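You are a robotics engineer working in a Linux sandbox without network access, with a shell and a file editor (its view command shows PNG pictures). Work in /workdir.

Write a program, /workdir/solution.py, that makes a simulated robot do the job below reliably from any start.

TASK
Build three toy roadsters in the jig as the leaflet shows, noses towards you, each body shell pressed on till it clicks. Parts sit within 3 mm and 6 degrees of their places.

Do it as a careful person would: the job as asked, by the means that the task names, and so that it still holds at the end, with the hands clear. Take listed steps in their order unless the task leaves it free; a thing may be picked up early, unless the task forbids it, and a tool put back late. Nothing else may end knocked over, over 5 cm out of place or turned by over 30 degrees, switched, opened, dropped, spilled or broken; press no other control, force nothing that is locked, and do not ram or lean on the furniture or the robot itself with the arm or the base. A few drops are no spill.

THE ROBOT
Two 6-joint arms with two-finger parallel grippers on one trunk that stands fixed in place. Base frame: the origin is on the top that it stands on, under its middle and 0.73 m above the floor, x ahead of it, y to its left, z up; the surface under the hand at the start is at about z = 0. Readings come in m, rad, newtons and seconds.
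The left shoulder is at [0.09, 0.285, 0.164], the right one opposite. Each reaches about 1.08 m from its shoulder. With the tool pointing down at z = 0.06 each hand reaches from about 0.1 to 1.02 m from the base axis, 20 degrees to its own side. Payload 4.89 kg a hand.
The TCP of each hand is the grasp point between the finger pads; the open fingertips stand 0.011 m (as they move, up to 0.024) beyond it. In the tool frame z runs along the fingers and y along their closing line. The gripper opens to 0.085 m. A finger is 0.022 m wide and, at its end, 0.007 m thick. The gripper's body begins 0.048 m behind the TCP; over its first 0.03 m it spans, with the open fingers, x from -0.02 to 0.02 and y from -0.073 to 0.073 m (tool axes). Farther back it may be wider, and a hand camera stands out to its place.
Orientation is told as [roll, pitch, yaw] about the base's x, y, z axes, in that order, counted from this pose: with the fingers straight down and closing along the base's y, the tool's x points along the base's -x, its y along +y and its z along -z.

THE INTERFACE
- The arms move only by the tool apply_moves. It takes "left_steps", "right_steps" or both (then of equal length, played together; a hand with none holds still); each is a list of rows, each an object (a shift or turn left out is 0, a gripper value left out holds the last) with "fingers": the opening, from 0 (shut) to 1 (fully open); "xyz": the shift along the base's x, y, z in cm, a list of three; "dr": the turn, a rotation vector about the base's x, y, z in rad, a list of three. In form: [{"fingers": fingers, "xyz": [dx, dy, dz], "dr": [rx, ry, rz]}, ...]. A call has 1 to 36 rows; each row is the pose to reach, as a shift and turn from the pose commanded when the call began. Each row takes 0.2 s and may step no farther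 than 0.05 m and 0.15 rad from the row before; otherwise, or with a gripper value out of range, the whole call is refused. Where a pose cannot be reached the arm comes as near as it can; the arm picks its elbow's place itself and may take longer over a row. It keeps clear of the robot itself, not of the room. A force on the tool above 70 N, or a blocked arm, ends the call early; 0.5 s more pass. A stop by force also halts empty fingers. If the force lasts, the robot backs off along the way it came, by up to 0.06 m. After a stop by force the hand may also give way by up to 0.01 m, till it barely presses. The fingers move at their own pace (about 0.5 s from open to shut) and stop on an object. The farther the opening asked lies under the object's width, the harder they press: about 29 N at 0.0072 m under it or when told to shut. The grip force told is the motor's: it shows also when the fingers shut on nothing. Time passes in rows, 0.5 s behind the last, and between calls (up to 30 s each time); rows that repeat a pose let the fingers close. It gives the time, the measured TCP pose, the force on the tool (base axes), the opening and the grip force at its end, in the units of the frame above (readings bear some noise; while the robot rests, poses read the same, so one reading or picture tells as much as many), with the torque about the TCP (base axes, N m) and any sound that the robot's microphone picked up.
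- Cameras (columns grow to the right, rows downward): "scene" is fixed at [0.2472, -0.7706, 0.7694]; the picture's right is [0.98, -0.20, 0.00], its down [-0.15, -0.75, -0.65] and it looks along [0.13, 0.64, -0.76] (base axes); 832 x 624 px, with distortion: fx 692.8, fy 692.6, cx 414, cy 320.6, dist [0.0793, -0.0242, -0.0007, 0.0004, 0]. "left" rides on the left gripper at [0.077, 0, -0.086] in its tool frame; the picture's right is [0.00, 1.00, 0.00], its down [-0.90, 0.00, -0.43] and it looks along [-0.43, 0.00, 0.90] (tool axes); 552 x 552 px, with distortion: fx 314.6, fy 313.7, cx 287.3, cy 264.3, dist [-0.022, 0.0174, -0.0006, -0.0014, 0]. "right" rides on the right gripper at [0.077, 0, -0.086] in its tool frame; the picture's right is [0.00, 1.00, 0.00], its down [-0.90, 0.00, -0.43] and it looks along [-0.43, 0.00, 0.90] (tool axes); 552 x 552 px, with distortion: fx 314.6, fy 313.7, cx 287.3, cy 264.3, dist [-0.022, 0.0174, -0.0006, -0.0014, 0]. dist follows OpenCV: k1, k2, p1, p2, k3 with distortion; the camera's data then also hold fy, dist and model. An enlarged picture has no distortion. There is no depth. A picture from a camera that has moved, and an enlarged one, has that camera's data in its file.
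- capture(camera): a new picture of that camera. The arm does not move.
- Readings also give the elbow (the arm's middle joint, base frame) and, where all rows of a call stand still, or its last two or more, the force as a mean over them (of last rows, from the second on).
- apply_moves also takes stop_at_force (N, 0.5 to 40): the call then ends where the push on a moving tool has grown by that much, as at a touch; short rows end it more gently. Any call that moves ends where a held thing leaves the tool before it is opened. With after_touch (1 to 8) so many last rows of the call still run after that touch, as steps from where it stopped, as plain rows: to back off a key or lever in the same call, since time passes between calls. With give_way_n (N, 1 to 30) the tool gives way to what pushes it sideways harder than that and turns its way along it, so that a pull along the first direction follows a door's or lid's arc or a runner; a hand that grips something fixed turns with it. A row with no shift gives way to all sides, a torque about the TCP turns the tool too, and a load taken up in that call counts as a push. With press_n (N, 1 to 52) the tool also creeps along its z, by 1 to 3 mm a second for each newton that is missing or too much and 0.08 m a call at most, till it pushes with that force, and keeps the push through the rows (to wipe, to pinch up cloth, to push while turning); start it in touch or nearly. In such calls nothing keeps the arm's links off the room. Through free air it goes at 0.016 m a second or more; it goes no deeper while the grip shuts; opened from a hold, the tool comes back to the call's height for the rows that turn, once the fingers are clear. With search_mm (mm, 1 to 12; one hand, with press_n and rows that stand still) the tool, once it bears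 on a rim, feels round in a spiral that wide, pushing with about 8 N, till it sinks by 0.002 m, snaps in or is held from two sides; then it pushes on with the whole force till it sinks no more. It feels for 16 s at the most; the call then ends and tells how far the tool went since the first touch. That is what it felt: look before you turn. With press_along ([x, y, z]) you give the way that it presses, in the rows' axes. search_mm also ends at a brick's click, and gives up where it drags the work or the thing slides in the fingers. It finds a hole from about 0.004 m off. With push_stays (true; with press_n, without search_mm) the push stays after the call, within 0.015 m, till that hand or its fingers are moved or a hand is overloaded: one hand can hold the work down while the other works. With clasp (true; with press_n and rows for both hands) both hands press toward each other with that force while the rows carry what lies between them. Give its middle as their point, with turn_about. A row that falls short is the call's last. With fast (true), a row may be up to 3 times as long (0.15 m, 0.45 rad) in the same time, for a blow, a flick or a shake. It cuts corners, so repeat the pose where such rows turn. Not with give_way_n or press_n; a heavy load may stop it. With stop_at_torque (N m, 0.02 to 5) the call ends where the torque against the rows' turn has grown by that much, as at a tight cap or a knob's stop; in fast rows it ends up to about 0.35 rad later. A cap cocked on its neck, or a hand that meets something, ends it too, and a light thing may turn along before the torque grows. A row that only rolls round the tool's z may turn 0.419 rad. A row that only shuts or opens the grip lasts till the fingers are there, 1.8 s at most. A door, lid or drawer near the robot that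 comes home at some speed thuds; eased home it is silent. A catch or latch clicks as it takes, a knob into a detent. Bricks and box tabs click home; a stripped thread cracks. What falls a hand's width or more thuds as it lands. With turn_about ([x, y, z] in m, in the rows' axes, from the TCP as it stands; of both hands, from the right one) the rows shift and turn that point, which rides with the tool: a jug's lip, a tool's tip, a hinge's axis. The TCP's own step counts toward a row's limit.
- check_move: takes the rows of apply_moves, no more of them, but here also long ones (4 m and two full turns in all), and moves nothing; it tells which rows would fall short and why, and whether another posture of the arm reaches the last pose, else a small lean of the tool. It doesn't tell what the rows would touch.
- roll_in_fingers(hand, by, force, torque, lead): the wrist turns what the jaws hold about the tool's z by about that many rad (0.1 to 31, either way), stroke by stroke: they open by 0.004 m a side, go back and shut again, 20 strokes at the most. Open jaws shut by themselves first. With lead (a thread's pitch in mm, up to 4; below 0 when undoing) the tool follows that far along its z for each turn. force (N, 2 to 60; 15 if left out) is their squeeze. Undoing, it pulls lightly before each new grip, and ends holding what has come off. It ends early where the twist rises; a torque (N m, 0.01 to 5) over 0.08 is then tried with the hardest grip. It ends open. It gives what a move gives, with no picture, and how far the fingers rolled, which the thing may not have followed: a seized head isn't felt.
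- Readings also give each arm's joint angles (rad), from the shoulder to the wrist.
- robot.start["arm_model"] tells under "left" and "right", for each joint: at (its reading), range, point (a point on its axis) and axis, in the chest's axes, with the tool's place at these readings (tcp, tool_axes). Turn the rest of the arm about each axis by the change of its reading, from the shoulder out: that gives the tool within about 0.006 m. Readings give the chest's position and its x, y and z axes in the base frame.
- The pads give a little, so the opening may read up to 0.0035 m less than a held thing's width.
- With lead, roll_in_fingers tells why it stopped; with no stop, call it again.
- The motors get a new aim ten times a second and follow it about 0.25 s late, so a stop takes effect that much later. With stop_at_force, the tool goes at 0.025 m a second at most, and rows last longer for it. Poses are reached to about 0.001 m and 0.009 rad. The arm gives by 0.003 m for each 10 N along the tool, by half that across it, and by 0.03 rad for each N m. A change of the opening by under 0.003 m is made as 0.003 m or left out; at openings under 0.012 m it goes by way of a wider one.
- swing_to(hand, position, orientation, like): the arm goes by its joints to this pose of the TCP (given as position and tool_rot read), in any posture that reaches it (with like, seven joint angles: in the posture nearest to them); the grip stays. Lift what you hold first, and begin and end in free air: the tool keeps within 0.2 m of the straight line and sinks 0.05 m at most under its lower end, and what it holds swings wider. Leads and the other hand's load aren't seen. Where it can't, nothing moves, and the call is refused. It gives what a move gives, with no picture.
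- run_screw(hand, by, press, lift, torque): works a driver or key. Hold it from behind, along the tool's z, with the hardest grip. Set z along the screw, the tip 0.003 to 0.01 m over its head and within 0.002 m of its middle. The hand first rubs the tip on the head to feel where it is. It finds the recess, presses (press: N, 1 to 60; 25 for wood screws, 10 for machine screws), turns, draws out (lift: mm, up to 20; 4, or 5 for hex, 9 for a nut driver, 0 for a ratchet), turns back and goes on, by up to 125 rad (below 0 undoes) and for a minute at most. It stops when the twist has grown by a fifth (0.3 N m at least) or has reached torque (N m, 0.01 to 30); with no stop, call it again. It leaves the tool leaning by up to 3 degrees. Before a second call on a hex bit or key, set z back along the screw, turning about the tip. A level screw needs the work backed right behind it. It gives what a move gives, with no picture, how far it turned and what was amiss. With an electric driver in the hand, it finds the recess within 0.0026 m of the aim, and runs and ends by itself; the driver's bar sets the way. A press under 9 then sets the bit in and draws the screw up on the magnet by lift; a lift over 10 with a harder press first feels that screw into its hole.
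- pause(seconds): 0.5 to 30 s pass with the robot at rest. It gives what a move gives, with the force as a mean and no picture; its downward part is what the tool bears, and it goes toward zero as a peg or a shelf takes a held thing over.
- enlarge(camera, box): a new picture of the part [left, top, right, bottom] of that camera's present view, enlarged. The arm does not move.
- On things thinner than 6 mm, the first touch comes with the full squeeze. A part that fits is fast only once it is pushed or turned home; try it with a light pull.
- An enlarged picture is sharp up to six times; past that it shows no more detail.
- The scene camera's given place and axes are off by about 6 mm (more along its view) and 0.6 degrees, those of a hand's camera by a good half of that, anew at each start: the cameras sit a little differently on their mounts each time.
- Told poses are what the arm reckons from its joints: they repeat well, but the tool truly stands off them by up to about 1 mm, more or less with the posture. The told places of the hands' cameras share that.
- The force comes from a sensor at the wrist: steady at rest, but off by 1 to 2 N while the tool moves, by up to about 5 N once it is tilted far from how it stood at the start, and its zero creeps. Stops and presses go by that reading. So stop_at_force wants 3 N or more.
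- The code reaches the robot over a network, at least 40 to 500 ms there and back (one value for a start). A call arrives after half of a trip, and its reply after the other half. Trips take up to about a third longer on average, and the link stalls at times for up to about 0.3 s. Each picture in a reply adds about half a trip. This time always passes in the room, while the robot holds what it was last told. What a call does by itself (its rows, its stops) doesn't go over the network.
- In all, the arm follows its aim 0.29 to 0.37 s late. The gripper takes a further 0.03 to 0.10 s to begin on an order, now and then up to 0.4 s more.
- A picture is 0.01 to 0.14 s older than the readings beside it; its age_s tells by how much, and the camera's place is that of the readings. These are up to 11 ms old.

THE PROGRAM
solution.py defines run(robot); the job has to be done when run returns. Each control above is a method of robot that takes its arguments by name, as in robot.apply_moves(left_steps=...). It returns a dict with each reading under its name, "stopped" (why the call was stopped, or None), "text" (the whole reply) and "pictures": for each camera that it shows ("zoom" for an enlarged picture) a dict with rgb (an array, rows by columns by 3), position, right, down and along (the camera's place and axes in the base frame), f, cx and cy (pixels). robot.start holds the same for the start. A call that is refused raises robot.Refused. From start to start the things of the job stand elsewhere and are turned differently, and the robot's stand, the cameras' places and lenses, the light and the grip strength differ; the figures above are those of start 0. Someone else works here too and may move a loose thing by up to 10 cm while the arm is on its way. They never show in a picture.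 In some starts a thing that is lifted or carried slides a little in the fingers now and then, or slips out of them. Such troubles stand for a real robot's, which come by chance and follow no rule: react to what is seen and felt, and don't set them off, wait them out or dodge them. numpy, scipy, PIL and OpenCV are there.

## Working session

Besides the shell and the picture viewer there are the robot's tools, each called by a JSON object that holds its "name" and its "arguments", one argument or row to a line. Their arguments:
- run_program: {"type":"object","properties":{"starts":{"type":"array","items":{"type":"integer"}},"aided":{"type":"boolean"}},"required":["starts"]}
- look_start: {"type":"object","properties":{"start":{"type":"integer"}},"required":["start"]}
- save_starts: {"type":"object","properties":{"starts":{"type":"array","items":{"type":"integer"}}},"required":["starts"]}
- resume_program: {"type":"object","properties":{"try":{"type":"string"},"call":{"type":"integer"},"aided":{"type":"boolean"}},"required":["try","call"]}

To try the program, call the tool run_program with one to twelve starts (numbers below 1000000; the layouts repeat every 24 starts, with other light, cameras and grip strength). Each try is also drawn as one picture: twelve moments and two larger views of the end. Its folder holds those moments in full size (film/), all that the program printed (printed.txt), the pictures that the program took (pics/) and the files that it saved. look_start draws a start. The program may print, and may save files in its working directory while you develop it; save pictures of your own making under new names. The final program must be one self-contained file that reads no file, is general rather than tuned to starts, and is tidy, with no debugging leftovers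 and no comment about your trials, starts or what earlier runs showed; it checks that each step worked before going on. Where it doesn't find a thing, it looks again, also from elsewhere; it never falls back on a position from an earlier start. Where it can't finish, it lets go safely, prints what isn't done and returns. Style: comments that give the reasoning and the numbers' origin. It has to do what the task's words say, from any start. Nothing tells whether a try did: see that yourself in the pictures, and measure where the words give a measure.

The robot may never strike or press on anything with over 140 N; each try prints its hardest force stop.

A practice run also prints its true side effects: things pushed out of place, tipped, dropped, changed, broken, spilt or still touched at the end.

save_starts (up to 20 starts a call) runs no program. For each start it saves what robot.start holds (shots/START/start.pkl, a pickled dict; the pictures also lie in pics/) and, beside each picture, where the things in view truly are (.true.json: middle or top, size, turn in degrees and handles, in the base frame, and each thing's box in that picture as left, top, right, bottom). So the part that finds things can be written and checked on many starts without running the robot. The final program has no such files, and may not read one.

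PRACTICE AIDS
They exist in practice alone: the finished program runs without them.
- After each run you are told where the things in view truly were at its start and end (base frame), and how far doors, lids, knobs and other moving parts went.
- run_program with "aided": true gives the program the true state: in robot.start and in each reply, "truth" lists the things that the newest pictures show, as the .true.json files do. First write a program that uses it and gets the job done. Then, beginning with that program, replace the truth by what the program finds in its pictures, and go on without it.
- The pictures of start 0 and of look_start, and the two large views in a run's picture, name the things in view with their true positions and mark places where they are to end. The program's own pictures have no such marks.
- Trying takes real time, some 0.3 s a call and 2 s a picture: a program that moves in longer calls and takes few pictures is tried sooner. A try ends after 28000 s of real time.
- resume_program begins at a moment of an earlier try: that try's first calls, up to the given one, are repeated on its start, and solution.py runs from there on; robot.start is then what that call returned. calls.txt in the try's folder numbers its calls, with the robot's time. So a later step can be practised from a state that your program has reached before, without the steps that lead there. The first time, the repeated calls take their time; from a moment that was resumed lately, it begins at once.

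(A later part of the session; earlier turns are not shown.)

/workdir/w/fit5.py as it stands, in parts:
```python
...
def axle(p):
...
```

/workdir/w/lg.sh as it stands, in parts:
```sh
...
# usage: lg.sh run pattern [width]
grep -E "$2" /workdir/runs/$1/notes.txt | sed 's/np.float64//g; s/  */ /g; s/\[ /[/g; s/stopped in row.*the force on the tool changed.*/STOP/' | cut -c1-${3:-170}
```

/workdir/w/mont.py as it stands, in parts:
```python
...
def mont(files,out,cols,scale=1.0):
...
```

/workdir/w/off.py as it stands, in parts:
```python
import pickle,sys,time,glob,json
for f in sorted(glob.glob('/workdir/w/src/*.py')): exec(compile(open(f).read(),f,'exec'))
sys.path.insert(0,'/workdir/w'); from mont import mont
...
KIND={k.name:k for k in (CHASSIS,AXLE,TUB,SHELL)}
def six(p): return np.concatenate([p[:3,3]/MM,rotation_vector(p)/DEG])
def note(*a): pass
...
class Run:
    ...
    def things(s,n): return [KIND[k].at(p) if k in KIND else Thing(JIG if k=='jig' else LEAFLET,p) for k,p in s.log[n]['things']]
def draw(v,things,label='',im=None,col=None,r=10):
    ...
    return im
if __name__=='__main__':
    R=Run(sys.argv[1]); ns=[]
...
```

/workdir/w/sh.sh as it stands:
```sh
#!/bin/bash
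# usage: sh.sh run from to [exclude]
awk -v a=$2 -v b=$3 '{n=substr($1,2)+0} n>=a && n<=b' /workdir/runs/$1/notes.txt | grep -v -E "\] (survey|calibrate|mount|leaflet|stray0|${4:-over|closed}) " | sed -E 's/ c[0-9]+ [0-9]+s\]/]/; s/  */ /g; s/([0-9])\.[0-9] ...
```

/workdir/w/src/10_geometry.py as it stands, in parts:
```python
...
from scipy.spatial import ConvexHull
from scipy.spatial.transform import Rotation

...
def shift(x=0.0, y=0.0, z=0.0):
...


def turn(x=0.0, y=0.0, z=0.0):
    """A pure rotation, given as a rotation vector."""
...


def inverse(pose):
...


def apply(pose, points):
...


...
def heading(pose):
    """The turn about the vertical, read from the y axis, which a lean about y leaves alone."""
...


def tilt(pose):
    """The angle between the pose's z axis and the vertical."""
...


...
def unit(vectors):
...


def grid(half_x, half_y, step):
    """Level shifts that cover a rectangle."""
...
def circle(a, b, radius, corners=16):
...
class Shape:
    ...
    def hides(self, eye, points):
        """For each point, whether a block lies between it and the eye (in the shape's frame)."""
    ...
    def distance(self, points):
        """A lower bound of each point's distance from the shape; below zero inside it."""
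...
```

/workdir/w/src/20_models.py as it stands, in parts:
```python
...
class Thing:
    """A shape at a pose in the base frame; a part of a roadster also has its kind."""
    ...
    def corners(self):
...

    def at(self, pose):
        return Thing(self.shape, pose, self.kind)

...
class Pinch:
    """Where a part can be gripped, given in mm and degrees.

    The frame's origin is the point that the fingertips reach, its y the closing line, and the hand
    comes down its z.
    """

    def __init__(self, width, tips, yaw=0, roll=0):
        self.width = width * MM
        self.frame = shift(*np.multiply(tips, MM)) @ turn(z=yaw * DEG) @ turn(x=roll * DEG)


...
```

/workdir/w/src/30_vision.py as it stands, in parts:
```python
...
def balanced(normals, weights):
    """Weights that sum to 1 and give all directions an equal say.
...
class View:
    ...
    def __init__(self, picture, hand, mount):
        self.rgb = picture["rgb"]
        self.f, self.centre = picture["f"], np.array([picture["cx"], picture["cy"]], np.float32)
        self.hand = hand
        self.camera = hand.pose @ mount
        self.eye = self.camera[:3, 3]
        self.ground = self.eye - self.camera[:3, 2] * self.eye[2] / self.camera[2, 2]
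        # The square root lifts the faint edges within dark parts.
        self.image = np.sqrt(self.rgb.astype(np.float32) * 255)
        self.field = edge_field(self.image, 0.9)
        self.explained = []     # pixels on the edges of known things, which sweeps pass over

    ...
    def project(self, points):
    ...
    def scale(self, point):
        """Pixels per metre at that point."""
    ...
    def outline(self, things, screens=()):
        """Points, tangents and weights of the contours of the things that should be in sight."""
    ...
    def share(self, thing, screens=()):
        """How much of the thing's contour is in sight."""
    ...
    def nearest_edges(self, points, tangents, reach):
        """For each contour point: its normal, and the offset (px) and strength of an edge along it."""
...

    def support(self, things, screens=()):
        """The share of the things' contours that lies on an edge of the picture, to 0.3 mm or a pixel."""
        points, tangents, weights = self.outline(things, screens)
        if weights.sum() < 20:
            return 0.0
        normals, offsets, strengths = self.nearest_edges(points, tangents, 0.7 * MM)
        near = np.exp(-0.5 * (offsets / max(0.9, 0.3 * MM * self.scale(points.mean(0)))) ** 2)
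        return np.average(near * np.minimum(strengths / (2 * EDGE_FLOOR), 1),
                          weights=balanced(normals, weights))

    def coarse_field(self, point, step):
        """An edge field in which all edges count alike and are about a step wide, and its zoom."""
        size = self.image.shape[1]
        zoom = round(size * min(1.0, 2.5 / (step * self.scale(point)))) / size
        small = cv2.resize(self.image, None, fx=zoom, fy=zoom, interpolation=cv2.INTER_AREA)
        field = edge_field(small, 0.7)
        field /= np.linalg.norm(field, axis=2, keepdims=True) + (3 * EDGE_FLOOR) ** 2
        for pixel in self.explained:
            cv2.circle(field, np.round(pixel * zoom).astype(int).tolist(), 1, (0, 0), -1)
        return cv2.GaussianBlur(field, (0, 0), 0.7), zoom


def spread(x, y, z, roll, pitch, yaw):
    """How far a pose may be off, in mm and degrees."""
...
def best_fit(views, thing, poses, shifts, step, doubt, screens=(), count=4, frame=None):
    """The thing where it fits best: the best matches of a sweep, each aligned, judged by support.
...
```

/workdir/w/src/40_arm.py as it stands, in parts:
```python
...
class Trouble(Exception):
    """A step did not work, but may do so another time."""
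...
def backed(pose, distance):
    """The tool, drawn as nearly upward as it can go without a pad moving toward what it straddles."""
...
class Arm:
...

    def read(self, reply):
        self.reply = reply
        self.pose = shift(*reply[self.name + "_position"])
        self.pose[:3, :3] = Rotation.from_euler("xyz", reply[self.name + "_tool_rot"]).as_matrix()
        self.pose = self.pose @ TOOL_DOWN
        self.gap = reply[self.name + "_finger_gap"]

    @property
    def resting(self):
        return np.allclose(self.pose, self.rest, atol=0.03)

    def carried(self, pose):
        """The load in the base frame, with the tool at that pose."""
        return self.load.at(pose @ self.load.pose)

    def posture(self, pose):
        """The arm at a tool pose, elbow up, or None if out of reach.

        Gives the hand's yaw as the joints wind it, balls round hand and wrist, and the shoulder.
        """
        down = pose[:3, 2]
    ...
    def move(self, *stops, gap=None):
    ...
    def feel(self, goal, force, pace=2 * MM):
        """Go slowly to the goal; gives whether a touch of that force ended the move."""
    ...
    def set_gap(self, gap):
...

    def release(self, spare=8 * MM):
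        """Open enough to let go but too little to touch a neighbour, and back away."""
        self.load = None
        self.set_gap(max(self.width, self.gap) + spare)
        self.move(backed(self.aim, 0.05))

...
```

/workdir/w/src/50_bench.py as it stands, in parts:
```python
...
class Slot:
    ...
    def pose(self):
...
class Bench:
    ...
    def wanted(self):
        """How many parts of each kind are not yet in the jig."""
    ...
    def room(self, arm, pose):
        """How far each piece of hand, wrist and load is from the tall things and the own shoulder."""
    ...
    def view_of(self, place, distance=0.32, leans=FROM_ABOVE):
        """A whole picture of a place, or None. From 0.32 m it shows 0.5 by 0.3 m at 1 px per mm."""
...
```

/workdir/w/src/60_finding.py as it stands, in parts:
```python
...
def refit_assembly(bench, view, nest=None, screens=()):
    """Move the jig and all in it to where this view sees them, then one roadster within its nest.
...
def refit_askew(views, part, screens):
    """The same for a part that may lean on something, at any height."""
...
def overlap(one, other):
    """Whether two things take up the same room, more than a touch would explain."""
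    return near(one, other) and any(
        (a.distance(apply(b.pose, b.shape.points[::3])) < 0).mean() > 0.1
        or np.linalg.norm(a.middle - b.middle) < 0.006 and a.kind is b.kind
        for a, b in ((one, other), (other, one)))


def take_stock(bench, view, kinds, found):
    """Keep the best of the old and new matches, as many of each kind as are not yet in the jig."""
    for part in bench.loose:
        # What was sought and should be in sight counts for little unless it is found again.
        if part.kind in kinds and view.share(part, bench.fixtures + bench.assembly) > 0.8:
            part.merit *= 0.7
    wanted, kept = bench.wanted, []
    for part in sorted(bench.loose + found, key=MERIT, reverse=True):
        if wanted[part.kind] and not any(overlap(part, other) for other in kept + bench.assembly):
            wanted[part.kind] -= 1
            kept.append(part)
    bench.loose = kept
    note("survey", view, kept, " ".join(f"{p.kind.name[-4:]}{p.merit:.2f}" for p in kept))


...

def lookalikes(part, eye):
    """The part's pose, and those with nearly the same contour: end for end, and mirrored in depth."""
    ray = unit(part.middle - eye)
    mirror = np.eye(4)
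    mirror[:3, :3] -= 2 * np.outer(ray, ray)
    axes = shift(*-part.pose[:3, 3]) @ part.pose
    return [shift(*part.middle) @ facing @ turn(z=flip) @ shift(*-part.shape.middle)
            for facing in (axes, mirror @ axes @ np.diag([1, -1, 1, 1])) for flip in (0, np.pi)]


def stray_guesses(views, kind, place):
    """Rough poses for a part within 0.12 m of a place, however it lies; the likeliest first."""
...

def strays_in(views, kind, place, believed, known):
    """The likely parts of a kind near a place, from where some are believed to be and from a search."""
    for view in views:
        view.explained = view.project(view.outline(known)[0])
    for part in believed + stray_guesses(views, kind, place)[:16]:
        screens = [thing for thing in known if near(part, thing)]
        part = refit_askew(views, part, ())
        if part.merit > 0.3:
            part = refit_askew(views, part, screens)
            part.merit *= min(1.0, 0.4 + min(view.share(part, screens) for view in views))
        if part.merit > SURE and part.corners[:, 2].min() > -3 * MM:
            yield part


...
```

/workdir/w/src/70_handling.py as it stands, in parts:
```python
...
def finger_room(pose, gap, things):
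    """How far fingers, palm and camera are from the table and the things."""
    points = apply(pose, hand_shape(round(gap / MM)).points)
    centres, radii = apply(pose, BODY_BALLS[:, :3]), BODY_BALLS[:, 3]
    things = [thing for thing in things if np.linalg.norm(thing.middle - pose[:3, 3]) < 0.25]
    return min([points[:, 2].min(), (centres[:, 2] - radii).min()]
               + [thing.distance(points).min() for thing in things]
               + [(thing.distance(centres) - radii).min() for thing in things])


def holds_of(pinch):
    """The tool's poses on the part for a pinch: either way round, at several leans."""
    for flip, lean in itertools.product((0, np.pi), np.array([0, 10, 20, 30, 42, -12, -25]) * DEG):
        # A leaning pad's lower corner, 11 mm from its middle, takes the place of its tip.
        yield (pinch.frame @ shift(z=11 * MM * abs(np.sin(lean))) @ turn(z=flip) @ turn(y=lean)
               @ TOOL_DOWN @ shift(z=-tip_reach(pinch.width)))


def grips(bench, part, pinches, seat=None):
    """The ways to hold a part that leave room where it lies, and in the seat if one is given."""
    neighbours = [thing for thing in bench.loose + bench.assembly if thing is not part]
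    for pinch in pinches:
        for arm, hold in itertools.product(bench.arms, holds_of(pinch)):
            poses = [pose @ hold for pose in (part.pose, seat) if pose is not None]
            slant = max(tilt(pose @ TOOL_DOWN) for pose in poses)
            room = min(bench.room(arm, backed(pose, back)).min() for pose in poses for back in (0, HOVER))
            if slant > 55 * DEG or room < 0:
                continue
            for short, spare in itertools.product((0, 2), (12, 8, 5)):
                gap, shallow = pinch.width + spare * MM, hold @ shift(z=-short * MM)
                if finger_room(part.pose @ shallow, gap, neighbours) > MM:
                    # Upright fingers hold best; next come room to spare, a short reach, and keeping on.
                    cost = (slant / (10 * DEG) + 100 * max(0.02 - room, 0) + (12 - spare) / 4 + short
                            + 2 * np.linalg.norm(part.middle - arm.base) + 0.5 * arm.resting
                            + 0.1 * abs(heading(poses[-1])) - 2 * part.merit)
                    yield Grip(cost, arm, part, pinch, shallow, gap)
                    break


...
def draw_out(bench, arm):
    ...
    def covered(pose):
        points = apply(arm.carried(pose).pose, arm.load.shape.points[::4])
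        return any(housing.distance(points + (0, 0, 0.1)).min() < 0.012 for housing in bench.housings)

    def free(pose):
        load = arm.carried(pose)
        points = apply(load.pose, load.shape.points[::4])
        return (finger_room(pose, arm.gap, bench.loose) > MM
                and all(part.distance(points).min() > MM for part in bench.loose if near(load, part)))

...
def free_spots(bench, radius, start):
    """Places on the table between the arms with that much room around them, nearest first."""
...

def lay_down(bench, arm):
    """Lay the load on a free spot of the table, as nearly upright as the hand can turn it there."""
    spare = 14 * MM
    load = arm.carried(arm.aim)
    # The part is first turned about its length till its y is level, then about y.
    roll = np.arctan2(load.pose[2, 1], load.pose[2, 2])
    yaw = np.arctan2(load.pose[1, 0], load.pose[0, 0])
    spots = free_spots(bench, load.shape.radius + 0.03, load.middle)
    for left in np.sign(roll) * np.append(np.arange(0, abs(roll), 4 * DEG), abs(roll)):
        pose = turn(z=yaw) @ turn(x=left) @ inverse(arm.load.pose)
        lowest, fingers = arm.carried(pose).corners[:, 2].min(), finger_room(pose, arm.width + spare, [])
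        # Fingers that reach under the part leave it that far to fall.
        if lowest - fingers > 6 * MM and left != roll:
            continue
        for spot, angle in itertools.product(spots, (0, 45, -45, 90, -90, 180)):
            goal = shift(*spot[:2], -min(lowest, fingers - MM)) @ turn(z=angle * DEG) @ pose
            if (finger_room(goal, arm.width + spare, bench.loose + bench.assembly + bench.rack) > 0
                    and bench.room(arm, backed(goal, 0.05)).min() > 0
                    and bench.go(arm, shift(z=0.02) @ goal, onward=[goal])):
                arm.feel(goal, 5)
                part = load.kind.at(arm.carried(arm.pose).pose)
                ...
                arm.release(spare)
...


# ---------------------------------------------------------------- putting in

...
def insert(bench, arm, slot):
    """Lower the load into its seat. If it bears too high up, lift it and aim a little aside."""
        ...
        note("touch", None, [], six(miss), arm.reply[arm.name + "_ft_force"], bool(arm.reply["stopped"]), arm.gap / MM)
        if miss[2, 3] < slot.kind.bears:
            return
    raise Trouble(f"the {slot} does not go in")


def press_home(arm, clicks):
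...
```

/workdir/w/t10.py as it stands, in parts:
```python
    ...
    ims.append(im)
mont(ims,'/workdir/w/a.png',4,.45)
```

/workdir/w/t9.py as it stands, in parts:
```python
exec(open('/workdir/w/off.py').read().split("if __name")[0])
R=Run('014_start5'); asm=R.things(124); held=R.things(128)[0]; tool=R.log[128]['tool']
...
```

```bash
cd /workdir; nproc; cat > /tmp/e2.py <<'E'
import sys,re; sys.path.insert(0,'/workdir/w'); from ed import *
cut('30','    def support(self','    def coarse_field','''    def backing(self, points, tangents, weights):
        """The share of a contour that lies on an edge of the picture, to 0.3 mm or a pixel."""
        if weights.sum() < 20:
            return 0.0
        normals, offsets, strengths = self.nearest_edges(points, tangents, 0.7 * MM)
        near = np.exp(-0.5 * (offsets / max(0.9, 0.3 * MM * self.scale(points.mean(0)))) ** 2)
        return np.average(near * np.minimum(strengths / (2 * EDGE_FLOOR), 1),
                          weights=balanced(normals, weights))

    def support(self, things, screens=()):
        return self.backing(*self.outline(things, screens))

    def transparency(self, thing, others):
        """How well the picture shows those contours of the others that the thing ought to hide."""
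        contour = self.outline(others)
        hidden = thing.hides(self.eye, contour[0])
        return self.backing(*(column[hidden] for column in contour))

''')
cut('60','def strays_in',None,'''def rolled_up(axle):
    """An axle is the same however it has rolled; this gives the one whose z points most nearly up."""
    up = axle.pose[2, :3]
    return axle.at(axle.pose @ turn(y=np.arctan2(up[0], up[2])))


def refit_stray(views, part, known):
    """The part as it fits both views best, with a merit that is wary of the clutter around it."""
    part = refit_askew(views, part, ())
    if part.merit > 0.3:
        screens = [thing for thing in known if near(part, thing)]
        part = refit_askew(views, rolled_up(part) if part.kind is AXLE else part, screens)
        part.merit *= min(1.0, 0.4 + min(view.share(part, screens) for view in views))
        if screens:
            # By chance, a third of any contour lies on edges; much more, and nothing hides it.
            part.merit -= max(0.0, np.mean([view.transparency(part, screens) for view in views]) - 0.35)
    return part


def seek_stray(bench, kind, place):
    """Look closely, from above and from 30 degrees aside, at a place where a part may have fallen."""
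    views = [bench.view_of(place, 0.24, leans) for leans in ((15, 22, 8), (-15, 45, -25))]
    if all(views):
        refit_assembly(bench, views[-1])
        known = bench.assembly + [part for part in bench.loose if part.kind is not kind]
        for view in views:
            view.explained = view.project(view.outline(known)[0])
        # It may also have dropped straight into a seat.
        seated = [kind.at(slot.pose) for slot in bench.slots if slot.kind is kind and not slot.part]
        likely = [part for part in bench.loose + seated if part.kind is kind
                  and all(view.share(part, bench.fixtures) > 0.7 for view in views)]
        fits = [refit_stray(views, part, known) for part in likely + stray_guesses(views, kind, place)[:16]]
        found = [part for part in fits if part.merit > SURE and part.corners[:, 2].min() > -3 * MM]
        note("stray0", views[0], likely + known, len(likely))
        note("stray", views[1], sorted(found, key=MERIT)[::-1][:1] + known, kind.name, place / MM, *[x for p in sorted(found, key=MERIT)[::-1][:1] for x in (p.merit, six(p.pose))])
        bench.loose = [part for part in bench.loose if part not in likely]
        take_stock(bench, views[0], (), found)
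''')
sub('70','''               + [(thing.distance(centres) - radii).min() for thing in things])''','''               + [(cdist(thing.points, centres) - radii).min() for thing in things])''')
sub('10','from scipy.spatial.transform','from scipy.spatial.distance import cdist\nfrom scipy.spatial.transform')
sub('20','''    def at(self, pose):
        return Thing(self.shape, pose, self.kind)''','''    @property
    def points(self):
        return apply(self.pose, self.shape.points[::3])

    def at(self, pose):
        return Thing(self.shape, pose, self.kind)''')
sub('60','a.distance(apply(b.pose, b.shape.points[::3]))','a.distance(b.points)')
sub('70','''        points = apply(arm.carried(pose).pose, arm.load.shape.points[::4])
        return any(housing.distance(points + (0, 0, 0.1)).min() < 0.012 for housing in bench.housings)''','''        points = arm.carried(shift(z=0.1) @ pose).points
        return any(housing.distance(points).min() < 0.012 for housing in bench.housings)''')
sub('70','''        points = apply(load.pose, load.shape.points[::4])
''','')
sub('70','part.distance(points).min() > MM for part in bench.loose if near','part.distance(load.points).min() > MM for part in bench.loose if near')
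E
python3 /tmp/e2.py; cat > w/ts.py <<'E'
import os; os.environ['OMP_NUM_THREADS']=os.environ['OPENBLAS_NUM_THREADS']='1'
exec(open('/workdir/w/off.py').read().split("if __name")[0])
import re,multiprocessing; cv2.setNumThreads(1)
def cases(pats):
    for pat in pats:
        pat,*only=pat.split(':')
        for f in sorted(glob.glob(f'/workdir/runs/{pat}/notes.txt')):
            L=open(f).read().splitlines()
            for a,l in zip(L,L[1:]):
                m=re.match(r'\[(\d+) .*?\] stray \[.*?\] ([a-z ]+) \[(.*?)\]',l)
                if m and 'stray0' in a and (not only or m.group(1) in only): yield f.split('/')[-2],int(m.group(1)),m.group(2),np.array(m.group(3).split(),float)*MM,int(re.search(r'stray0 \[.*?\] (\d+)',a).group(1))
def setup(c):
    r,n,k,place,nb=c; R=Run(r); kind=KIND[k]; views=[R.view(n-1),R.view(n)]; T=R.things(n-1); known=T[nb:]
    for v in views: v.explained=v.project(v.outline(known)[0])
    tr={tuple(t['centre']):t for e in R.log[n-1:n+1] for t in e['truth'] or [] if kind.name in t['name'] and not any(p.kind is kind and np.linalg.norm(p.middle-t['centre'])<.003 for p in known)}
    return kind,views,known,list(tr.values()),T[:nb]
def one(c):
    t0=time.time(); kind,views,known,tr,likely=setup(c); place=c[3]
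    g=stray_guesses(views,kind,place)[:16]
    fits=[refit_stray(views,p,known) for p in g]
    def match(p,t): return np.linalg.norm(p.middle-t['centre'])<.0035 and (kind is AXLE or abs(tilt(p.pose)/DEG-t['tilt'])<8)
    fits=[p for p in fits if p.corners[:,2].min()>-3*MM and not any(overlap(p,o) for o in known)]
    out=f"{c[0][1:].replace('_start','/')}:{c[1]} {kind.name[-4:]}"
    for t in tr:
        if np.abs(t['centre']-place)[:2].max()<.12:
            m=max([p.merit for p in fits if match(p,t)],default=0); out+=f" | z{t['centre'][2]*1000:.0f} t{t['tilt']} {m:.2f}"+(' MISS' if m<SURE else '')
    f=max([p.merit for p in fits if not any(match(p,t) for t in tr) and not any(overlap(p,q) and q.merit>p.merit for q in fits)],default=0)
    return out+f" || false {f:.2f}{' FALSE' if f>SURE else ''} {time.time()-t0:.0f}s"
if __name__=='__main__':
    with multiprocessing.Pool(os.cpu_count()) as P:
        for o in P.imap(one,list(cases(sys.argv[1:]))): print(o,flush=True)
E
time timeout 570 python3 w/ts.py '014_start1[23]' 014_start8:117:127:199 014_start4:33:78:110:162 014_start10:41
```

```text
2
14/12:33 ssis | z13 t0 0.61 || false 0.00 41s
14/12:43 ssis | z13 t0 0.00 MISS || false 0.00 40s
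14/12:54 ssis | z13 t0 0.70 | z10 t10 0.59 || false 0.00 38s
14/12:72 ssis | z13 t0 0.63 || false 0.00 39s
14/12:114 axle | z12 t16 0.85 || false 0.00 16s
14/12:157  tub | z30 t0 0.00 MISS || false 0.47 FALSE 44s
14/12:166  tub | z30 t0 0.00 MISS || false 0.42 42s
14/12:173  tub | z30 t0 0.00 MISS || false 0.00 45s
14/12:195  tub | z13 t0 0.81 || false 0.00 31s
14/12:205  tub | z13 t0 0.79 || false 0.00 31s
14/12:215  tub | z21 t17 0.76 | z30 t0 0.00 MISS || false 0.00 45s
14/12:241  tub | z13 t0 0.78 || false 0.00 34s
14/12:263  tub | z13 t0 0.80 || false 0.00 38s
14/12:273  tub | z13 t0 0.78 | z30 t0 0.00 MISS || false 0.00 49s
14/13:41 ssis | z21 t0 0.63 || false 0.00 53s
14/13:59 axle || false 0.42 17s
14/13:93 axle | z15 t163 0.82 || false 0.00 22s
14/13:103 axle | z22 t99 0.78 || false 0.00 22s
14/13:120 axle | z9 t114 0.84 || false 0.00 12s
14/13:130 axle | z22 t99 0.78 | z12 t134 0.89 || false 0.00 19s
14/13:153 axle | z22 t99 0.76 || false 0.36 18s
14/13:156 axle || false 0.34 10s
14/13:159 axle | z22 t99 0.78 || false 0.00 22s
14/13:193  tub | z17 t7 0.74 || false 0.00 58s
14/8:117  tub | z14 t90 0.72 || false 0.00 55s
14/8:127  tub | z14 t93 0.00 MISS | z18 t66 0.79 || false 0.00 57s
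14/8:199 hell | z32 t0 0.00 MISS || false 0.00 70s
14/4:33 ssis | z11 t10 0.00 MISS || false 0.00 49s
14/4:78 axle | z18 t15 0.77 || false 0.00 20s
14/4:110 axle | z9 t42 0.78 || false 0.00 17s
14/4:162 axle | z12 t13 0.00 MISS | z9 t66 0.82 | z9 t10 0.76 || false 0.00 18s
real	9m30.014s
user	0m0.411s
sys	0m0.151s
```

```bash
cd /workdir; mkdir -p /tmp/cache; cat > w/ts2.py <<'E'
exec(open('/workdir/w/ts.py').read().rsplit("if __name",1)[0])
_scan=scan
def one2(c):
    global scan
    kind,views,known,tr,likely=setup(c); f=f'/tmp/cache/{c[0]}_{c[1]}.pkl'; S=[]
    def scan(*a):
        if not os.path.exists(f): pickle.dump(_scan(*a),open(f,'wb'))
        S[:]=pickle.load(open(f,'rb')); return S
    g=stray_guesses(views,kind,c[3]); out=[f'{c[:3]}']
    for t in tr:
        if np.abs(t['centre']-c[3])[:2].max()<.12:
            ap=lambda p: np.linalg.norm(views[0].project(kind.at(p).middle)-views[0].project(np.array(t['centre'])))/views[0].scale(c[3])
            out.append(f" t{t['tilt']} scan top {S[0][0]:.2f} 50th {S[49][0]:.2f} near: {[(i,round(s,2),round(tilt(p)/DEG)) for i,(s,p) in enumerate(S) if ap(p)<.006][:4]}  guess: {[(i,round(tilt(p.pose)/DEG)) for i,p in enumerate(g) if np.linalg.norm(p.middle-t['centre'])<.008][:8]}")
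    ims=[draw(v,[g[0]],f'{c[1]}') for v in views]
    return '\n'.join(out).replace('np.float64',''),[i[60:360,126:426] for i in ims]
with multiprocessing.Pool(2) as P:
    ims=[]
    for o,i in P.imap(one2,list(cases(sys.argv[1:]))): print(o,flush=True); ims+=i
mont(ims,'/workdir/w/a.png',4,1.2)
E
python3 w/ts2.py 014_start12:43:157 014_start8:127:199 014_start4:33:162
```

```text
('014_start12', 43, 'chassis')
 t0 scan top 0.52 50th 0.36 near: [(0, (0.52), 180), (1, (0.49), 180), (2, (0.49), 162), (3, (0.48), 162)]  guess: [(0, 162), (1, 162), (2, 162), (3, 162), (4, 162), (5, 162), (6, 162), (8, 162)]
('014_start12', 157, 'seat tub')
 t0 scan top 0.31 50th 0.20 near: [(67, (0.19), 90), (73, (0.19), 162)]  guess: []
('014_start8', 127, 'seat tub')
 t93 scan top 0.40 50th 0.20 near: [(7, (0.33), 90), (28, (0.25), 56), (34, (0.24), 73)]  guess: [(26, 90), (65, 90)]
 t66 scan top 0.40 50th 0.20 near: [(11, (0.32), 72), (18, (0.29), 108), (22, (0.29), 54), (24, (0.28), 126)]  guess: [(0, 72), (1, 72), (2, 54), (5, 54), (6, 52), (14, 52), (22, 91), (33, 72)]
('014_start8', 199, 'body shell')
 t0 scan top 0.56 50th 0.38 near: [(0, (0.56), 155), (1, (0.53), 155), (2, (0.5), 155), (3, (0.49), 155)]  guess: [(15, 162), (16, 162), (17, 162), (18, 162), (19, 162), (20, 162), (21, 162), (22, 162)]
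('014_start4', 33, 'chassis')
 t10 scan top 0.51 50th 0.28 near: [(0, (0.51), 180), (1, (0.46), 155), (2, (0.45), 155), (3, (0.45), 180)]  guess: [(2, 162), (4, 180), (7, 162), (10, 169), (11, 162), (12, 162), (13, 162), (14, 169)]
('014_start4', 162, 'wheel axle')
 t13 scan top 0.56 50th 0.31 near: [(18, (0.39), 30), (23, (0.37), 10), (30, (0.35), 0), (31, (0.35), 0)]  guess: [(24, 10), (25, 10), (28, 0), (29, 0), (30, 0), (31, 0), (32, 133), (33, 133)]
 t66 scan top 0.56 50th 0.31 near: [(1, (0.55), 20), (2, (0.54), 20), (6, (0.48), 0), (7, (0.48), 0)]  guess: [(0, 164), (1, 164), (2, 164), (3, 164), (6, 164), (7, 164), (8, 164), (9, 164)]
 t10 scan top 0.56 50th 0.31 near: [(0, (0.56), 10), (3, (0.53), 40), (16, (0.41), 0), (26, (0.35), 60)]  guess: [(4, 0), (5, 0), (12, 10), (13, 10), (18, 175), (19, 175)]
```

View /workdir/w/a.png

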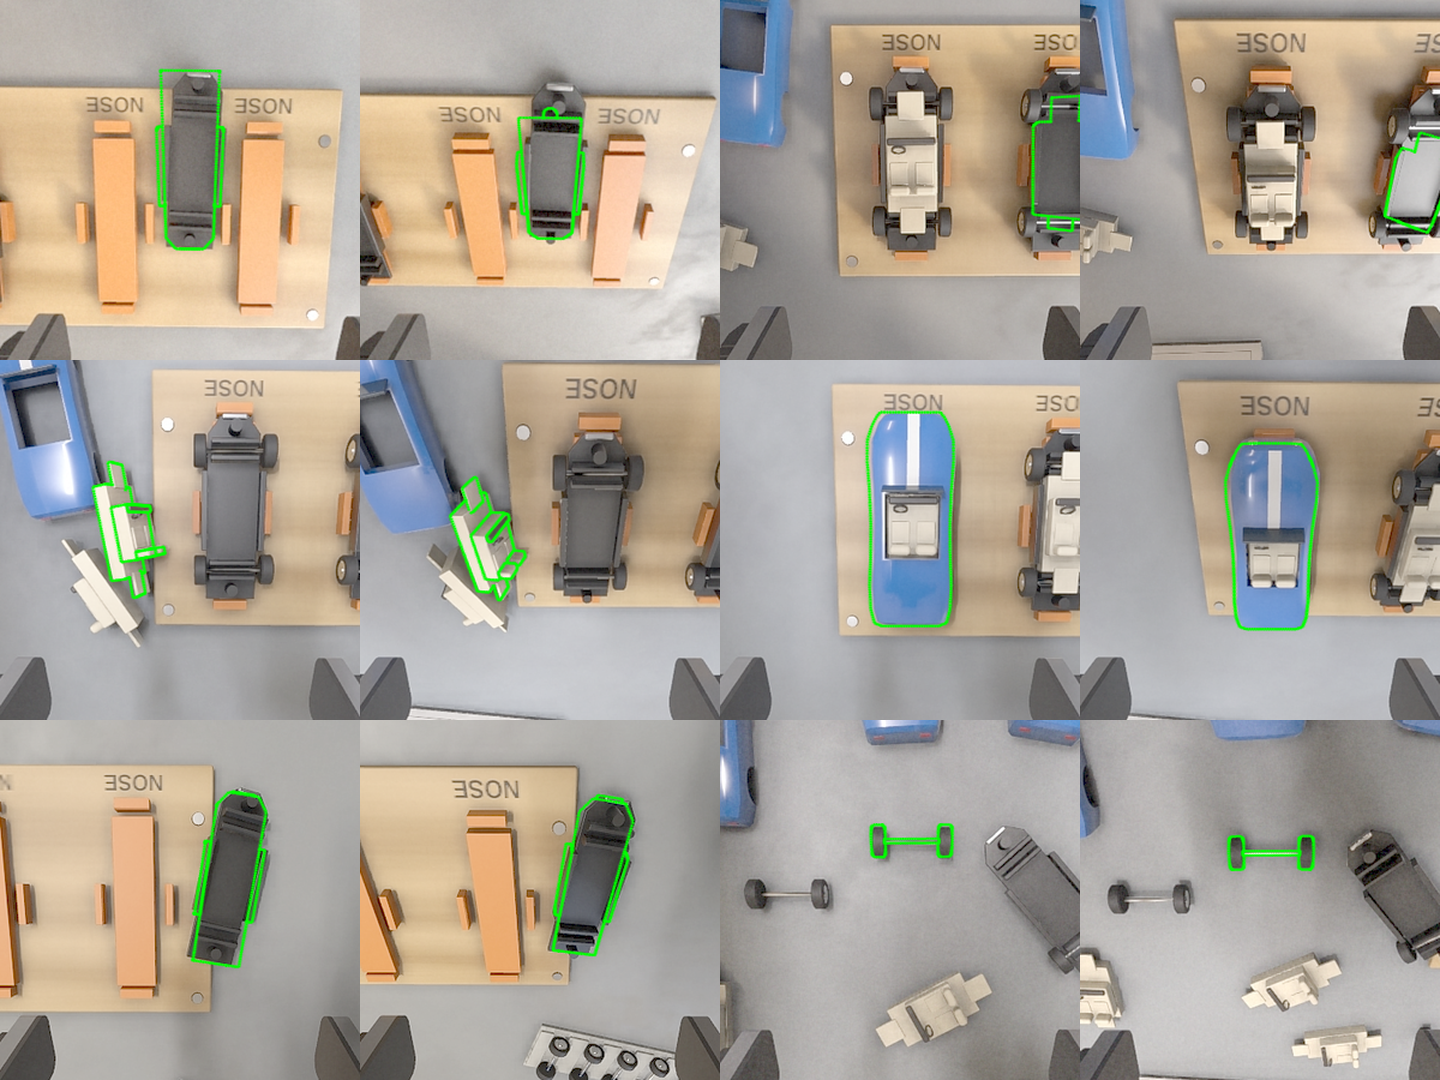

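```bash
cd /workdir; cat > /tmp/e3.py <<'E'
import sys,re; sys.path.insert(0,'/workdir/w'); from ed import *
cut('60','def lookalikes','def rolled_up','''def attitudes(kind, yaws, pitches, rolls):
    """Poses of a part about its middle, from angles in degrees."""
    return [turn(z=yaw * DEG) @ turn(y=pitch * DEG) @ turn(x=roll * DEG) @ shift(*-kind.shape.middle)
            for yaw, pitch, roll in itertools.product(yaws, pitches, rolls)]


def stray_sites(view, kind, place):
    """Middles and turns (degrees) of what looks most like such a part within 0.12 m of a place."""
    poses = attitudes(kind, range(0, 180, 5), (0,), range(0, 360, 30))
    # Its lowest corner is taken to be 8 mm up, between the table and the nests.
    poses = [shift(z=0.008 - kind.at(pose).corners[:, 2].min()) @ pose for pose in poses]
    tiles = place + grid(TILE / 2, TILE / 2, TILE / 2)[[0, 2, 6, 8]]
    sites = []
    for _, pose in scan(view, kind.shape, poses, 3 * MM, (), 60, tiles):
        middle, yaw = kind.at(pose).middle, np.arctan2(pose[1, 0], pose[0, 0]) / DEG
        if all(np.linalg.norm(middle - other) > 0.015 or 20 < (yaw - angle) % 180 < 160
               for other, angle in sites):
            sites.append((middle, yaw))
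    return sites[:7]


def stray_at(views, kind, middle, yaw):
    """The two best fits of a part at a site, of those on each of its sides and either way round."""
    round_ = kind is AXLE
    # The second view tells where along the first one's ray it is.
    ray = unit(middle - views[0].eye)
    shifts = np.concatenate([grid(0.003, 0.003, 0.003) + depth * MM * ray for depth in range(-32, 13, 4)])
    doubt = spread(5, 5, 5, 10, 0.01 if round_ else 10, 10)
    fits = []
    for flip, side in itertools.product((0,) if round_ else (0, 180), (0, 90, 180, 270)):
        poses = attitudes(kind, yaw + flip + np.array([-4, 0, 4]), (0,) if round_ else range(-24, 25, 12),
                          range(side - 36, side + 37, 18))
        poses = [shift(*middle) @ pose for pose in poses]
        fits.append(best_fit(views, kind.at(poses[0]), poses, shifts, 3 * MM, doubt, count=2))
    return sorted(fits, key=MERIT)[-2:]


''')
cut('60','def refit_stray','def seek_stray','''def refit_stray(views, part, known):
    """The part as it fits both views best, with a merit that is wary of the clutter around it."""
    screens = [thing for thing in known if near(part, thing)]
    part = refit_askew(views, rolled_up(part) if part.kind is AXLE else part, screens)
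    part.merit *= min(1.0, 0.4 + min(view.share(part, screens) for view in views))
    # A part on its back shows little but its outline, and so fits an upright one fairly well.
    part.merit -= 0.1 * (tilt(part.pose) > 120 * DEG)
    if screens:
        # By chance, a third of any contour lies on edges; much more, and nothing hides it.
        part.merit -= max(0.0, np.mean([view.transparency(part, screens) for view in views]) - 0.35)
    return part


''')
sub('60','''        fits = [refit_stray(views, part, known) for part in likely + stray_guesses(views, kind, place)[:16]]
''','''        guesses = [part for site in stray_sites(views[0], kind, place)
                   for part in stray_at(views, kind, *site) if part.merit > 0.3]
        fits = [refit_stray(views, part, known) for part in likely + guesses]
''')
sub('30','''        for pixel in self.explained:
            cv2.circle(field, np.round(pixel * zoom).astype(int).tolist(), 1, (0, 0), -1)
        return cv2.GaussianBlur(field, (0, 0), 0.7), zoom''','''        weights = np.ones_like(field)
        for pixel in self.explained:
            cv2.circle(weights, np.round(pixel * zoom).astype(int).tolist(), 1, (0.4, 0.4), -1)
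        return cv2.GaussianBlur(field * weights, (0, 0), 0.7), zoom''')
sub('30','which sweeps pass over','which count less in sweeps')
E
python3 /tmp/e3.py; sed -i 's/g=stray_guesses(views,kind,place)\[:16\]/g=[p for s in stray_sites(views[0],kind,place) for p in stray_at(views,kind,*s) if p.merit>.3]/' w/ts.py; timeout 570 python3 w/ts.py 014_start12:43:157:54:166:215 014_start8:127:199 014_start4:33:162 014_start10:41:59 014_start13:41:103:193
```

```text
14/12:43 ssis | z13 t0 0.59 || false 0.00 31s
14/12:54 ssis | z13 t0 0.00 MISS | z10 t10 0.58 || false 0.32 30s
14/12:157  tub | z30 t0 0.77 || false 0.00 29s
14/12:166  tub | z30 t0 0.72 || false 0.00 28s
14/12:215  tub | z21 t17 0.76 | z30 t0 0.76 || false 0.10 29s
14/8:127  tub | z14 t93 0.68 | z18 t66 0.79 || false 0.32 28s
14/8:199 hell | z32 t0 0.00 MISS || false 0.00 43s
14/4:33 ssis | z11 t10 0.00 MISS || false 0.30 28s
14/4:162 axle | z12 t13 0.80 | z9 t66 0.81 | z9 t10 0.76 || false 0.00 17s
14/10:41 ssis | z7 t180 0.55 || false 0.03 31s
14/10:59 ssis | z7 t180 0.54 || false 0.00 26s
14/13:41 ssis | z21 t0 0.63 || false 0.00 31s
14/13:103 axle | z22 t99 0.78 || false 0.00 18s
14/13:193  tub | z17 t7 0.74 || false 0.00 30s
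```

```bash
cd /workdir; cat > w/ts2.py <<'E'
exec(open('/workdir/w/ts.py').read().rsplit("if __name",1)[0])
_bf=best_fit
def one2(c):
    global best_fit
    kind,views,known,tr,likely=setup(c); out=[f'{c[:3]} {[(t["centre"],t["yaw"]+90,t["tilt"]) for t in tr]}']; ims=[]
    def best_fit(*a,**k):
        f=_bf(*a,**k); out.append(f'   {f.merit:.2f} {np.round(f.middle/MM)} t{tilt(f.pose)/DEG:.0f} y{np.arctan2(f.pose[1,0],f.pose[0,0])/DEG:.0f}'); F.append(f); return f
    for s in stray_sites(views[0],kind,c[3]):
        if any(np.linalg.norm((s[0]-t['centre'])[:2])<.012 for t in tr):
            F=[]; out.append(f' site {s[0]/MM} {s[1]:.0f}'); stray_at(views,kind,*s); up=max(F[0],F[4],key=MERIT)
            ims+=[draw(v,[up],f'{c[1]}')[40:360,116:436] for v in views]
            out[-8:]=[out[-8],out[-6],out[-4],out[-2]]
    return '\n'.join(out).replace('np.float64',''),ims
with multiprocessing.Pool(2) as P:
    ims=[]
    for o,i in P.imap(one2,list(cases(sys.argv[1:]))): print(o,flush=True); ims+=i
mont(ims,'/workdir/w/a.png',4,1.2)
E
python3 w/ts2.py 014_start12:54 014_start8:199 014_start4:33
```

```text
('014_start12', 54, 'chassis') [([0.246, 0.017, 0.013], -3.0, 0), ([0.251, 0.122, 0.01], -1.0, 10)]
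 site [249.6 117.7  14.8] 0
   0.51 [251. 123.   5.] t3 y-1
   0.48 [252. 123.   3.] t149 y3
   0.49 [252. 123.   7.] t3 y179
   0.49 [254. 119.   8.] t158 y-178
 site [246.6  21.7  14.8] 0
   0.70 [246.  18.  12.] t1 y-3
   0.59 [246.  17.   7.] t163 y-3
   0.55 [247.  18.  12.] t13 y177
   0.54 [247.  16.   6.] t145 y178
('014_start8', 199, 'body shell') [([0.281, -0.018, 0.032], 0.0, 0), ([0.24, -0.2, 0.015], -2.0, 0), ([0.246, -0.271, 0.015], 2.0, 0)]
 site [281.6  -17.6   22.25] 0
   0.82 [282. -18.  31.] t0 y-1
   0.72 [282. -19.  15.] t173 y-0
   0.56 [281. -18.  32.] t4 y179
   0.66 [283. -19.  16.] t173 y179
('014_start4', 33, 'chassis') [([0.179, 0.331, 0.007], 14.0, 0), ([0.267, 0.215, 0.011], -13.0, 10)]
 site [267.4 213.   14.8] 170
   0.43 [268. 214.   7.] t10 y167
   0.50 [267. 214.   8.] t171 y169
   0.46 [267. 214.   6.] t10 y-13
   0.55 [267. 215.   4.] t171 y-13
```

View /workdir/w/a.png

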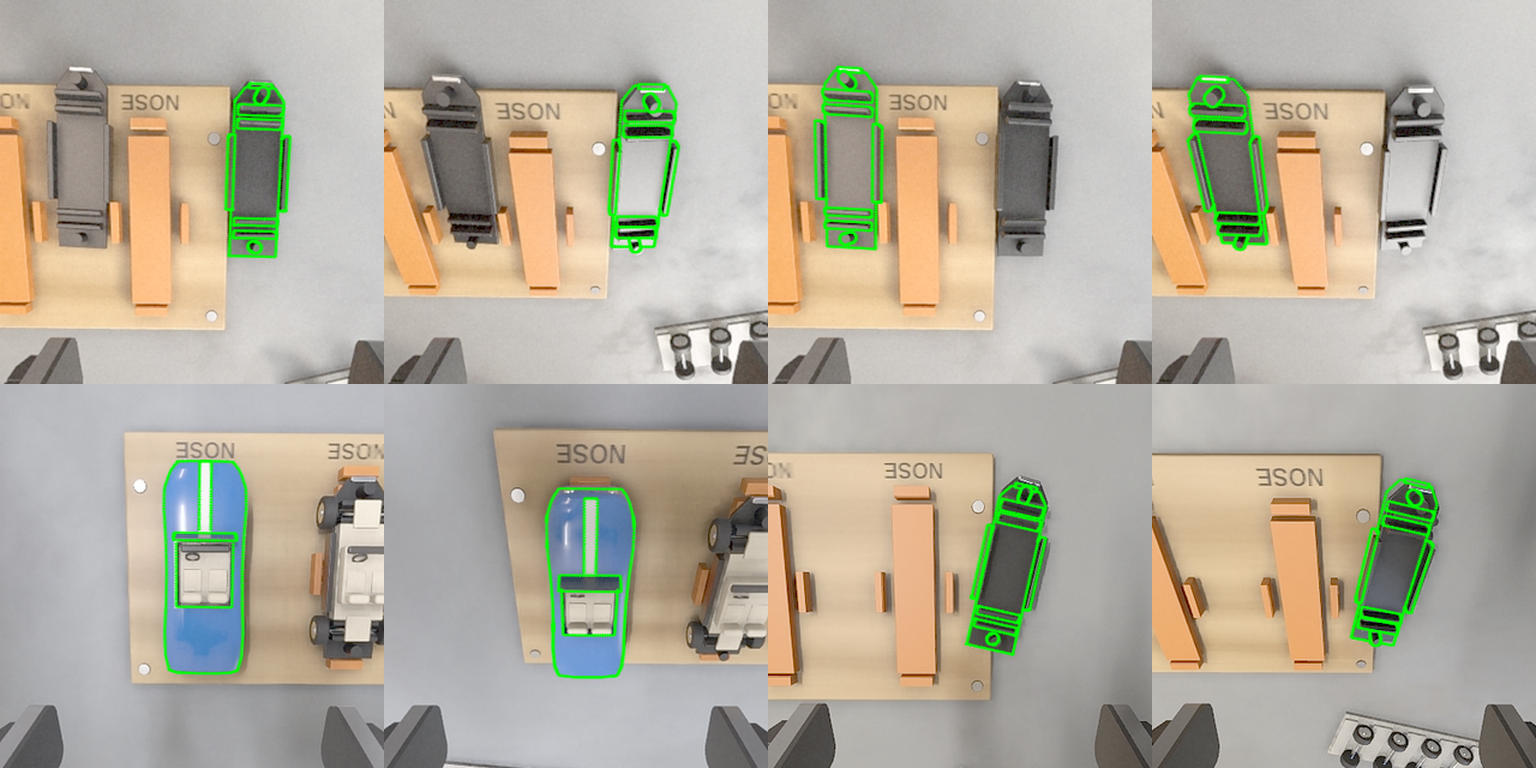

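```bash
cd /workdir; cat > /tmp/e4.py <<'E'
import sys,re; sys.path.insert(0,'/workdir/w'); from ed import *
sub('60','''    return sorted(fits, key=MERIT)[-2:]''','''    return [fit for fit in fits if fit.merit > max(0.3, max(map(MERIT, fits)) - 0.15)]''')
sub('60','The two best fits of a part at a site, of those on each of its sides and either way round.','The better fits of a part at a site, of those on each of its sides and either way round.')
sub('60','''                   for part in stray_at(views, kind, *site) if part.merit > 0.3]''','''                   for part in stray_at(views, kind, *site)]''')
sub('60','''        if wanted[part.kind] and not any(overlap(part, other) for other in kept + bench.assembly):
''','''        # A fit may be 2 mm too low. A shell is hollow, and may have other parts within it.
        lifted = part.at(shift(z=2 * MM) @ part.pose)
        solid = [thing for thing in bench.assembly if part.kind is not SHELL or thing.kind in (None, SHELL)]
        if wanted[part.kind] and not (any(overlap(part, other) for other in kept)
                                      or any(overlap(lifted, other) for other in solid)):
''')
# righting
cut('70','def lay_down','# ---------------------------------------------------------------- putting in','''def layings(arm):
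    """The tool's attitudes, with an opening for each, in which the load may be let go; best first.

    A part tips upright from 54 degrees on its side, or from 72 on its end: between the fingers, which
    open wide for it. One that cannot be turned that far is laid down as it was taken.
    """
    for angle in range(0, 73, 6):
        for sign in {np.sign(angle), -np.sign(angle)}:
            yield turn(y=sign * angle * DEG) @ inverse(arm.load.pose), WIDE_OPEN if angle > 30 else None
            if 0 < angle <= 54:
                yield turn(x=sign * angle * DEG) @ inverse(arm.load.pose), None
    yield shift(*-arm.carried(arm.aim).middle) @ arm.aim, None


def lay_down(bench, arm):
    """Lay the load on a free spot of the table, as nearly upright as the hand can turn it there."""
    load = arm.carried(arm.aim)
    spots = free_spots(bench, load.shape.radius + 0.03, load.middle)
    for pose, gap in layings(arm):
        gap = gap or arm.width + 14 * MM
        lowest, fingers = arm.carried(pose).corners[:, 2].min(), finger_room(pose, gap, [])
        # A hand that reaches under the part leaves it that far to fall.
        if lowest - fingers > 6 * MM:
            continue
        for spot, angle in itertools.product(spots, (0, 45, -45, 90, -90, 135, -135, 180)):
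            goal = (shift(*spot[:2], -min(lowest, fingers - MM))
                    @ turn(z=heading(arm.aim) - heading(pose) + angle * DEG) @ pose)
            if (bench.room(arm, goal).min() > 0 and bench.room(arm, backed(goal, 0.05)).min() > 0
                    and finger_room(goal, gap, bench.loose + bench.assembly + bench.rack) > 0
                    and bench.go(arm, shift(z=0.02) @ goal, onward=[goal])):
                arm.feel(goal, 5)
                note("laid", None, [], six(arm.carried(arm.pose).pose), tilt(arm.carried(arm.pose).pose) / DEG, 'hand', tilt(arm.pose @ TOOL_DOWN) / DEG)
                arm.release(gap)
                return spot
    raise Trouble(f"there is no room to lay the {load.kind.name} down")


''')
cut('40','    def release','    def look','''    def release(self, gap=None):
        """Let go and back away. Opening by 8 mm is enough, and too little to touch a neighbour."""
        self.load = None
        self.set_gap(gap or max(self.width, self.gap) + 8 * MM)
        self.move(backed(self.aim, 0.05))

''')
sub('20','''    comes down its z.
    """

    def __init__(self, width, tips, yaw=0, roll=0):
        self.width = width * MM
''','''    comes down its z. A part on its back is best taken at a slant, to be turned end over end.
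    """

    def __init__(self, width, tips, yaw=0, roll=0):
        self.width = width * MM
        self.slant = 58 * DEG if roll == 180 else 0.0
''')
sub('70','np.array([0, 10, 20, 30, 42, -12, -25])','np.array([0, 10, 20, 30, 42, 57, -12, -25, -40])')
sub('70','slant > 55 * DEG','slant > 62 * DEG')
sub('70','cost = (slant / (10 * DEG) +','cost = (abs(slant - pinch.slant) / (10 * DEG) +')
sub('70','''        if miss[2, 3] < slot.kind.bears:
            return
''','''        if miss[2, 3] < slot.kind.bears:
            return
        if miss[2, 3] > slot.kind.rim:
            raise Trouble(f"something is in the way of the {slot}")
''')
E
python3 /tmp/e4.py; w/sh.sh 014_start13 90 166 'over|held|touch' | grep -v seated | cut -c1-150 | head -50
```

```text
[90] TROUBLE axle#2 the axle slipped out of the fingers 
[93] stray [0.78, 0] axle [249 19 0] 0.82 [228 -30 14 0 1 -31] 0.82 [228 -30 14 2 0 148] TRUE [229, -31, 15] y148 t163
[95] grip left 2.67 pinch 0 [-31 0 177] 53.80 [228 -30 14 0 1 -31] 
[96] locate [0.92, 0] axle [228 -30 15 0 1 -31] [0 0 0 0 0 0] TRUE [229, -31, 15] y148 t163
[97] closed 45.60 [0 0 0 0 0 0] [0, 1, 0] 29.20 
[99] SABOTAGE axle [240 20 85] 
[100] TROUBLE axle#2 the axle slipped out of the fingers 
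[103] stray [0.76, 0.75] axle [240 20 0] 0.78 [274 -40 21 -29 169 -26] 0.78 [274 -40 21 -29 169 -26] TRUE [274, -41, 22] y19 t99
[105] grip left -0.26 pinch 0 [0 0 0] 57.80 [356 350 12 0 0 87] 
[106] locate [0.89] axle [357 349 12 0 0 89] [-1 -1 0 0 0 1] TRUE [358, 349, 13] y90 t3
[107] closed 46.00 [0 0 0 0 0 0] [-0, -0, 0] 29.10 
[113] grip left 1.72 pinch 4 [0 -12 0] 30.00 [474 -61 11 0 0 154] 
[114] locate [0.95, 0] axle [476 -61 9 0 0 153] [-2 0 -1 0 0 -1] TRUE [476, -62, 9] y-27 t103
[115] closed 18.00 [0 0 0 0 0 0] [0, 0, 1] 21.90 
[116] TROUBLE axle#3 the axle has to be laid down and taken anew 
[117] laid [459 -30 9 0 0 153] -0.00 
[120] stray [0.81, 0.99] axle [459 -30 0] 0.84 [458 -29 9 0 0 152] 0.84 [458 -29 9 0 0 152] TRUE [458, -30, 9] y-28 t114
[122] grip right 1.49 pinch 0 [0 0 180] 57.80 [458 -29 9 0 0 152] 
[123] locate [0.84, 0] axle [458 -29 9 0 0 152] [0 0 0 0 0 0] TRUE [458, -30, 9] y-28 t114
[124] closed 45.60 [0 0 0 0 0 0] [0, 0, 0] 29.60 
[126] SABOTAGE axle [348 76 82] 
[127] TROUBLE axle#3 the axle slipped out of the fingers 
[130] stray [0.95, 0.84] axle [348 76 0] 0.89 [352 70 11 -7 4 -60] 0.89 [352 70 11 5 8 119] TRUE [353, 70, 12] y119 t134
[132] grip left 0.00 pinch 0 [0 0 0] 57.80 [352 70 11 -7 4 -60] 
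[133] locate [0, 0.53] axle [352 70 12 -7 5 -60] [0 0 0 0 0 0] TRUE [353, 70, 12] y119 t134
[134] closed 45.60 [0 0 0 0 0 0] [0, -0, 1] 29.30 
[153] stray [0.77, 0.85] axle [348 76 0] 0.78 [273 -40 21 141 12 -62] 0.78 [273 -40 21 11 -129 31] TRUE [274, -41, 22] y19 t99
[156] stray [0.97, 0] axle [459 -30 0] 
[159] stray [0.77, 0.74] axle [240 20 0] 0.78 [274 -40 21 -18 -4 19] 0.78 [274 -40 21 6 -26 -158] TRUE [274, -41, 22] y19 t99
[161] grip left 3.16 pinch 0 [0 0 0] 50.80 [274 -40 21 -18 -4 19] 
[162] locate [0.87, 0] axle [273 -40 21 -17 -4 19] [0 0 0 0 0 0] TRUE [274, -41, 22] y19 t99
[163] closed 46.00 [0 0 0 0 0 0] [0, 1, 0] 29.50 
```

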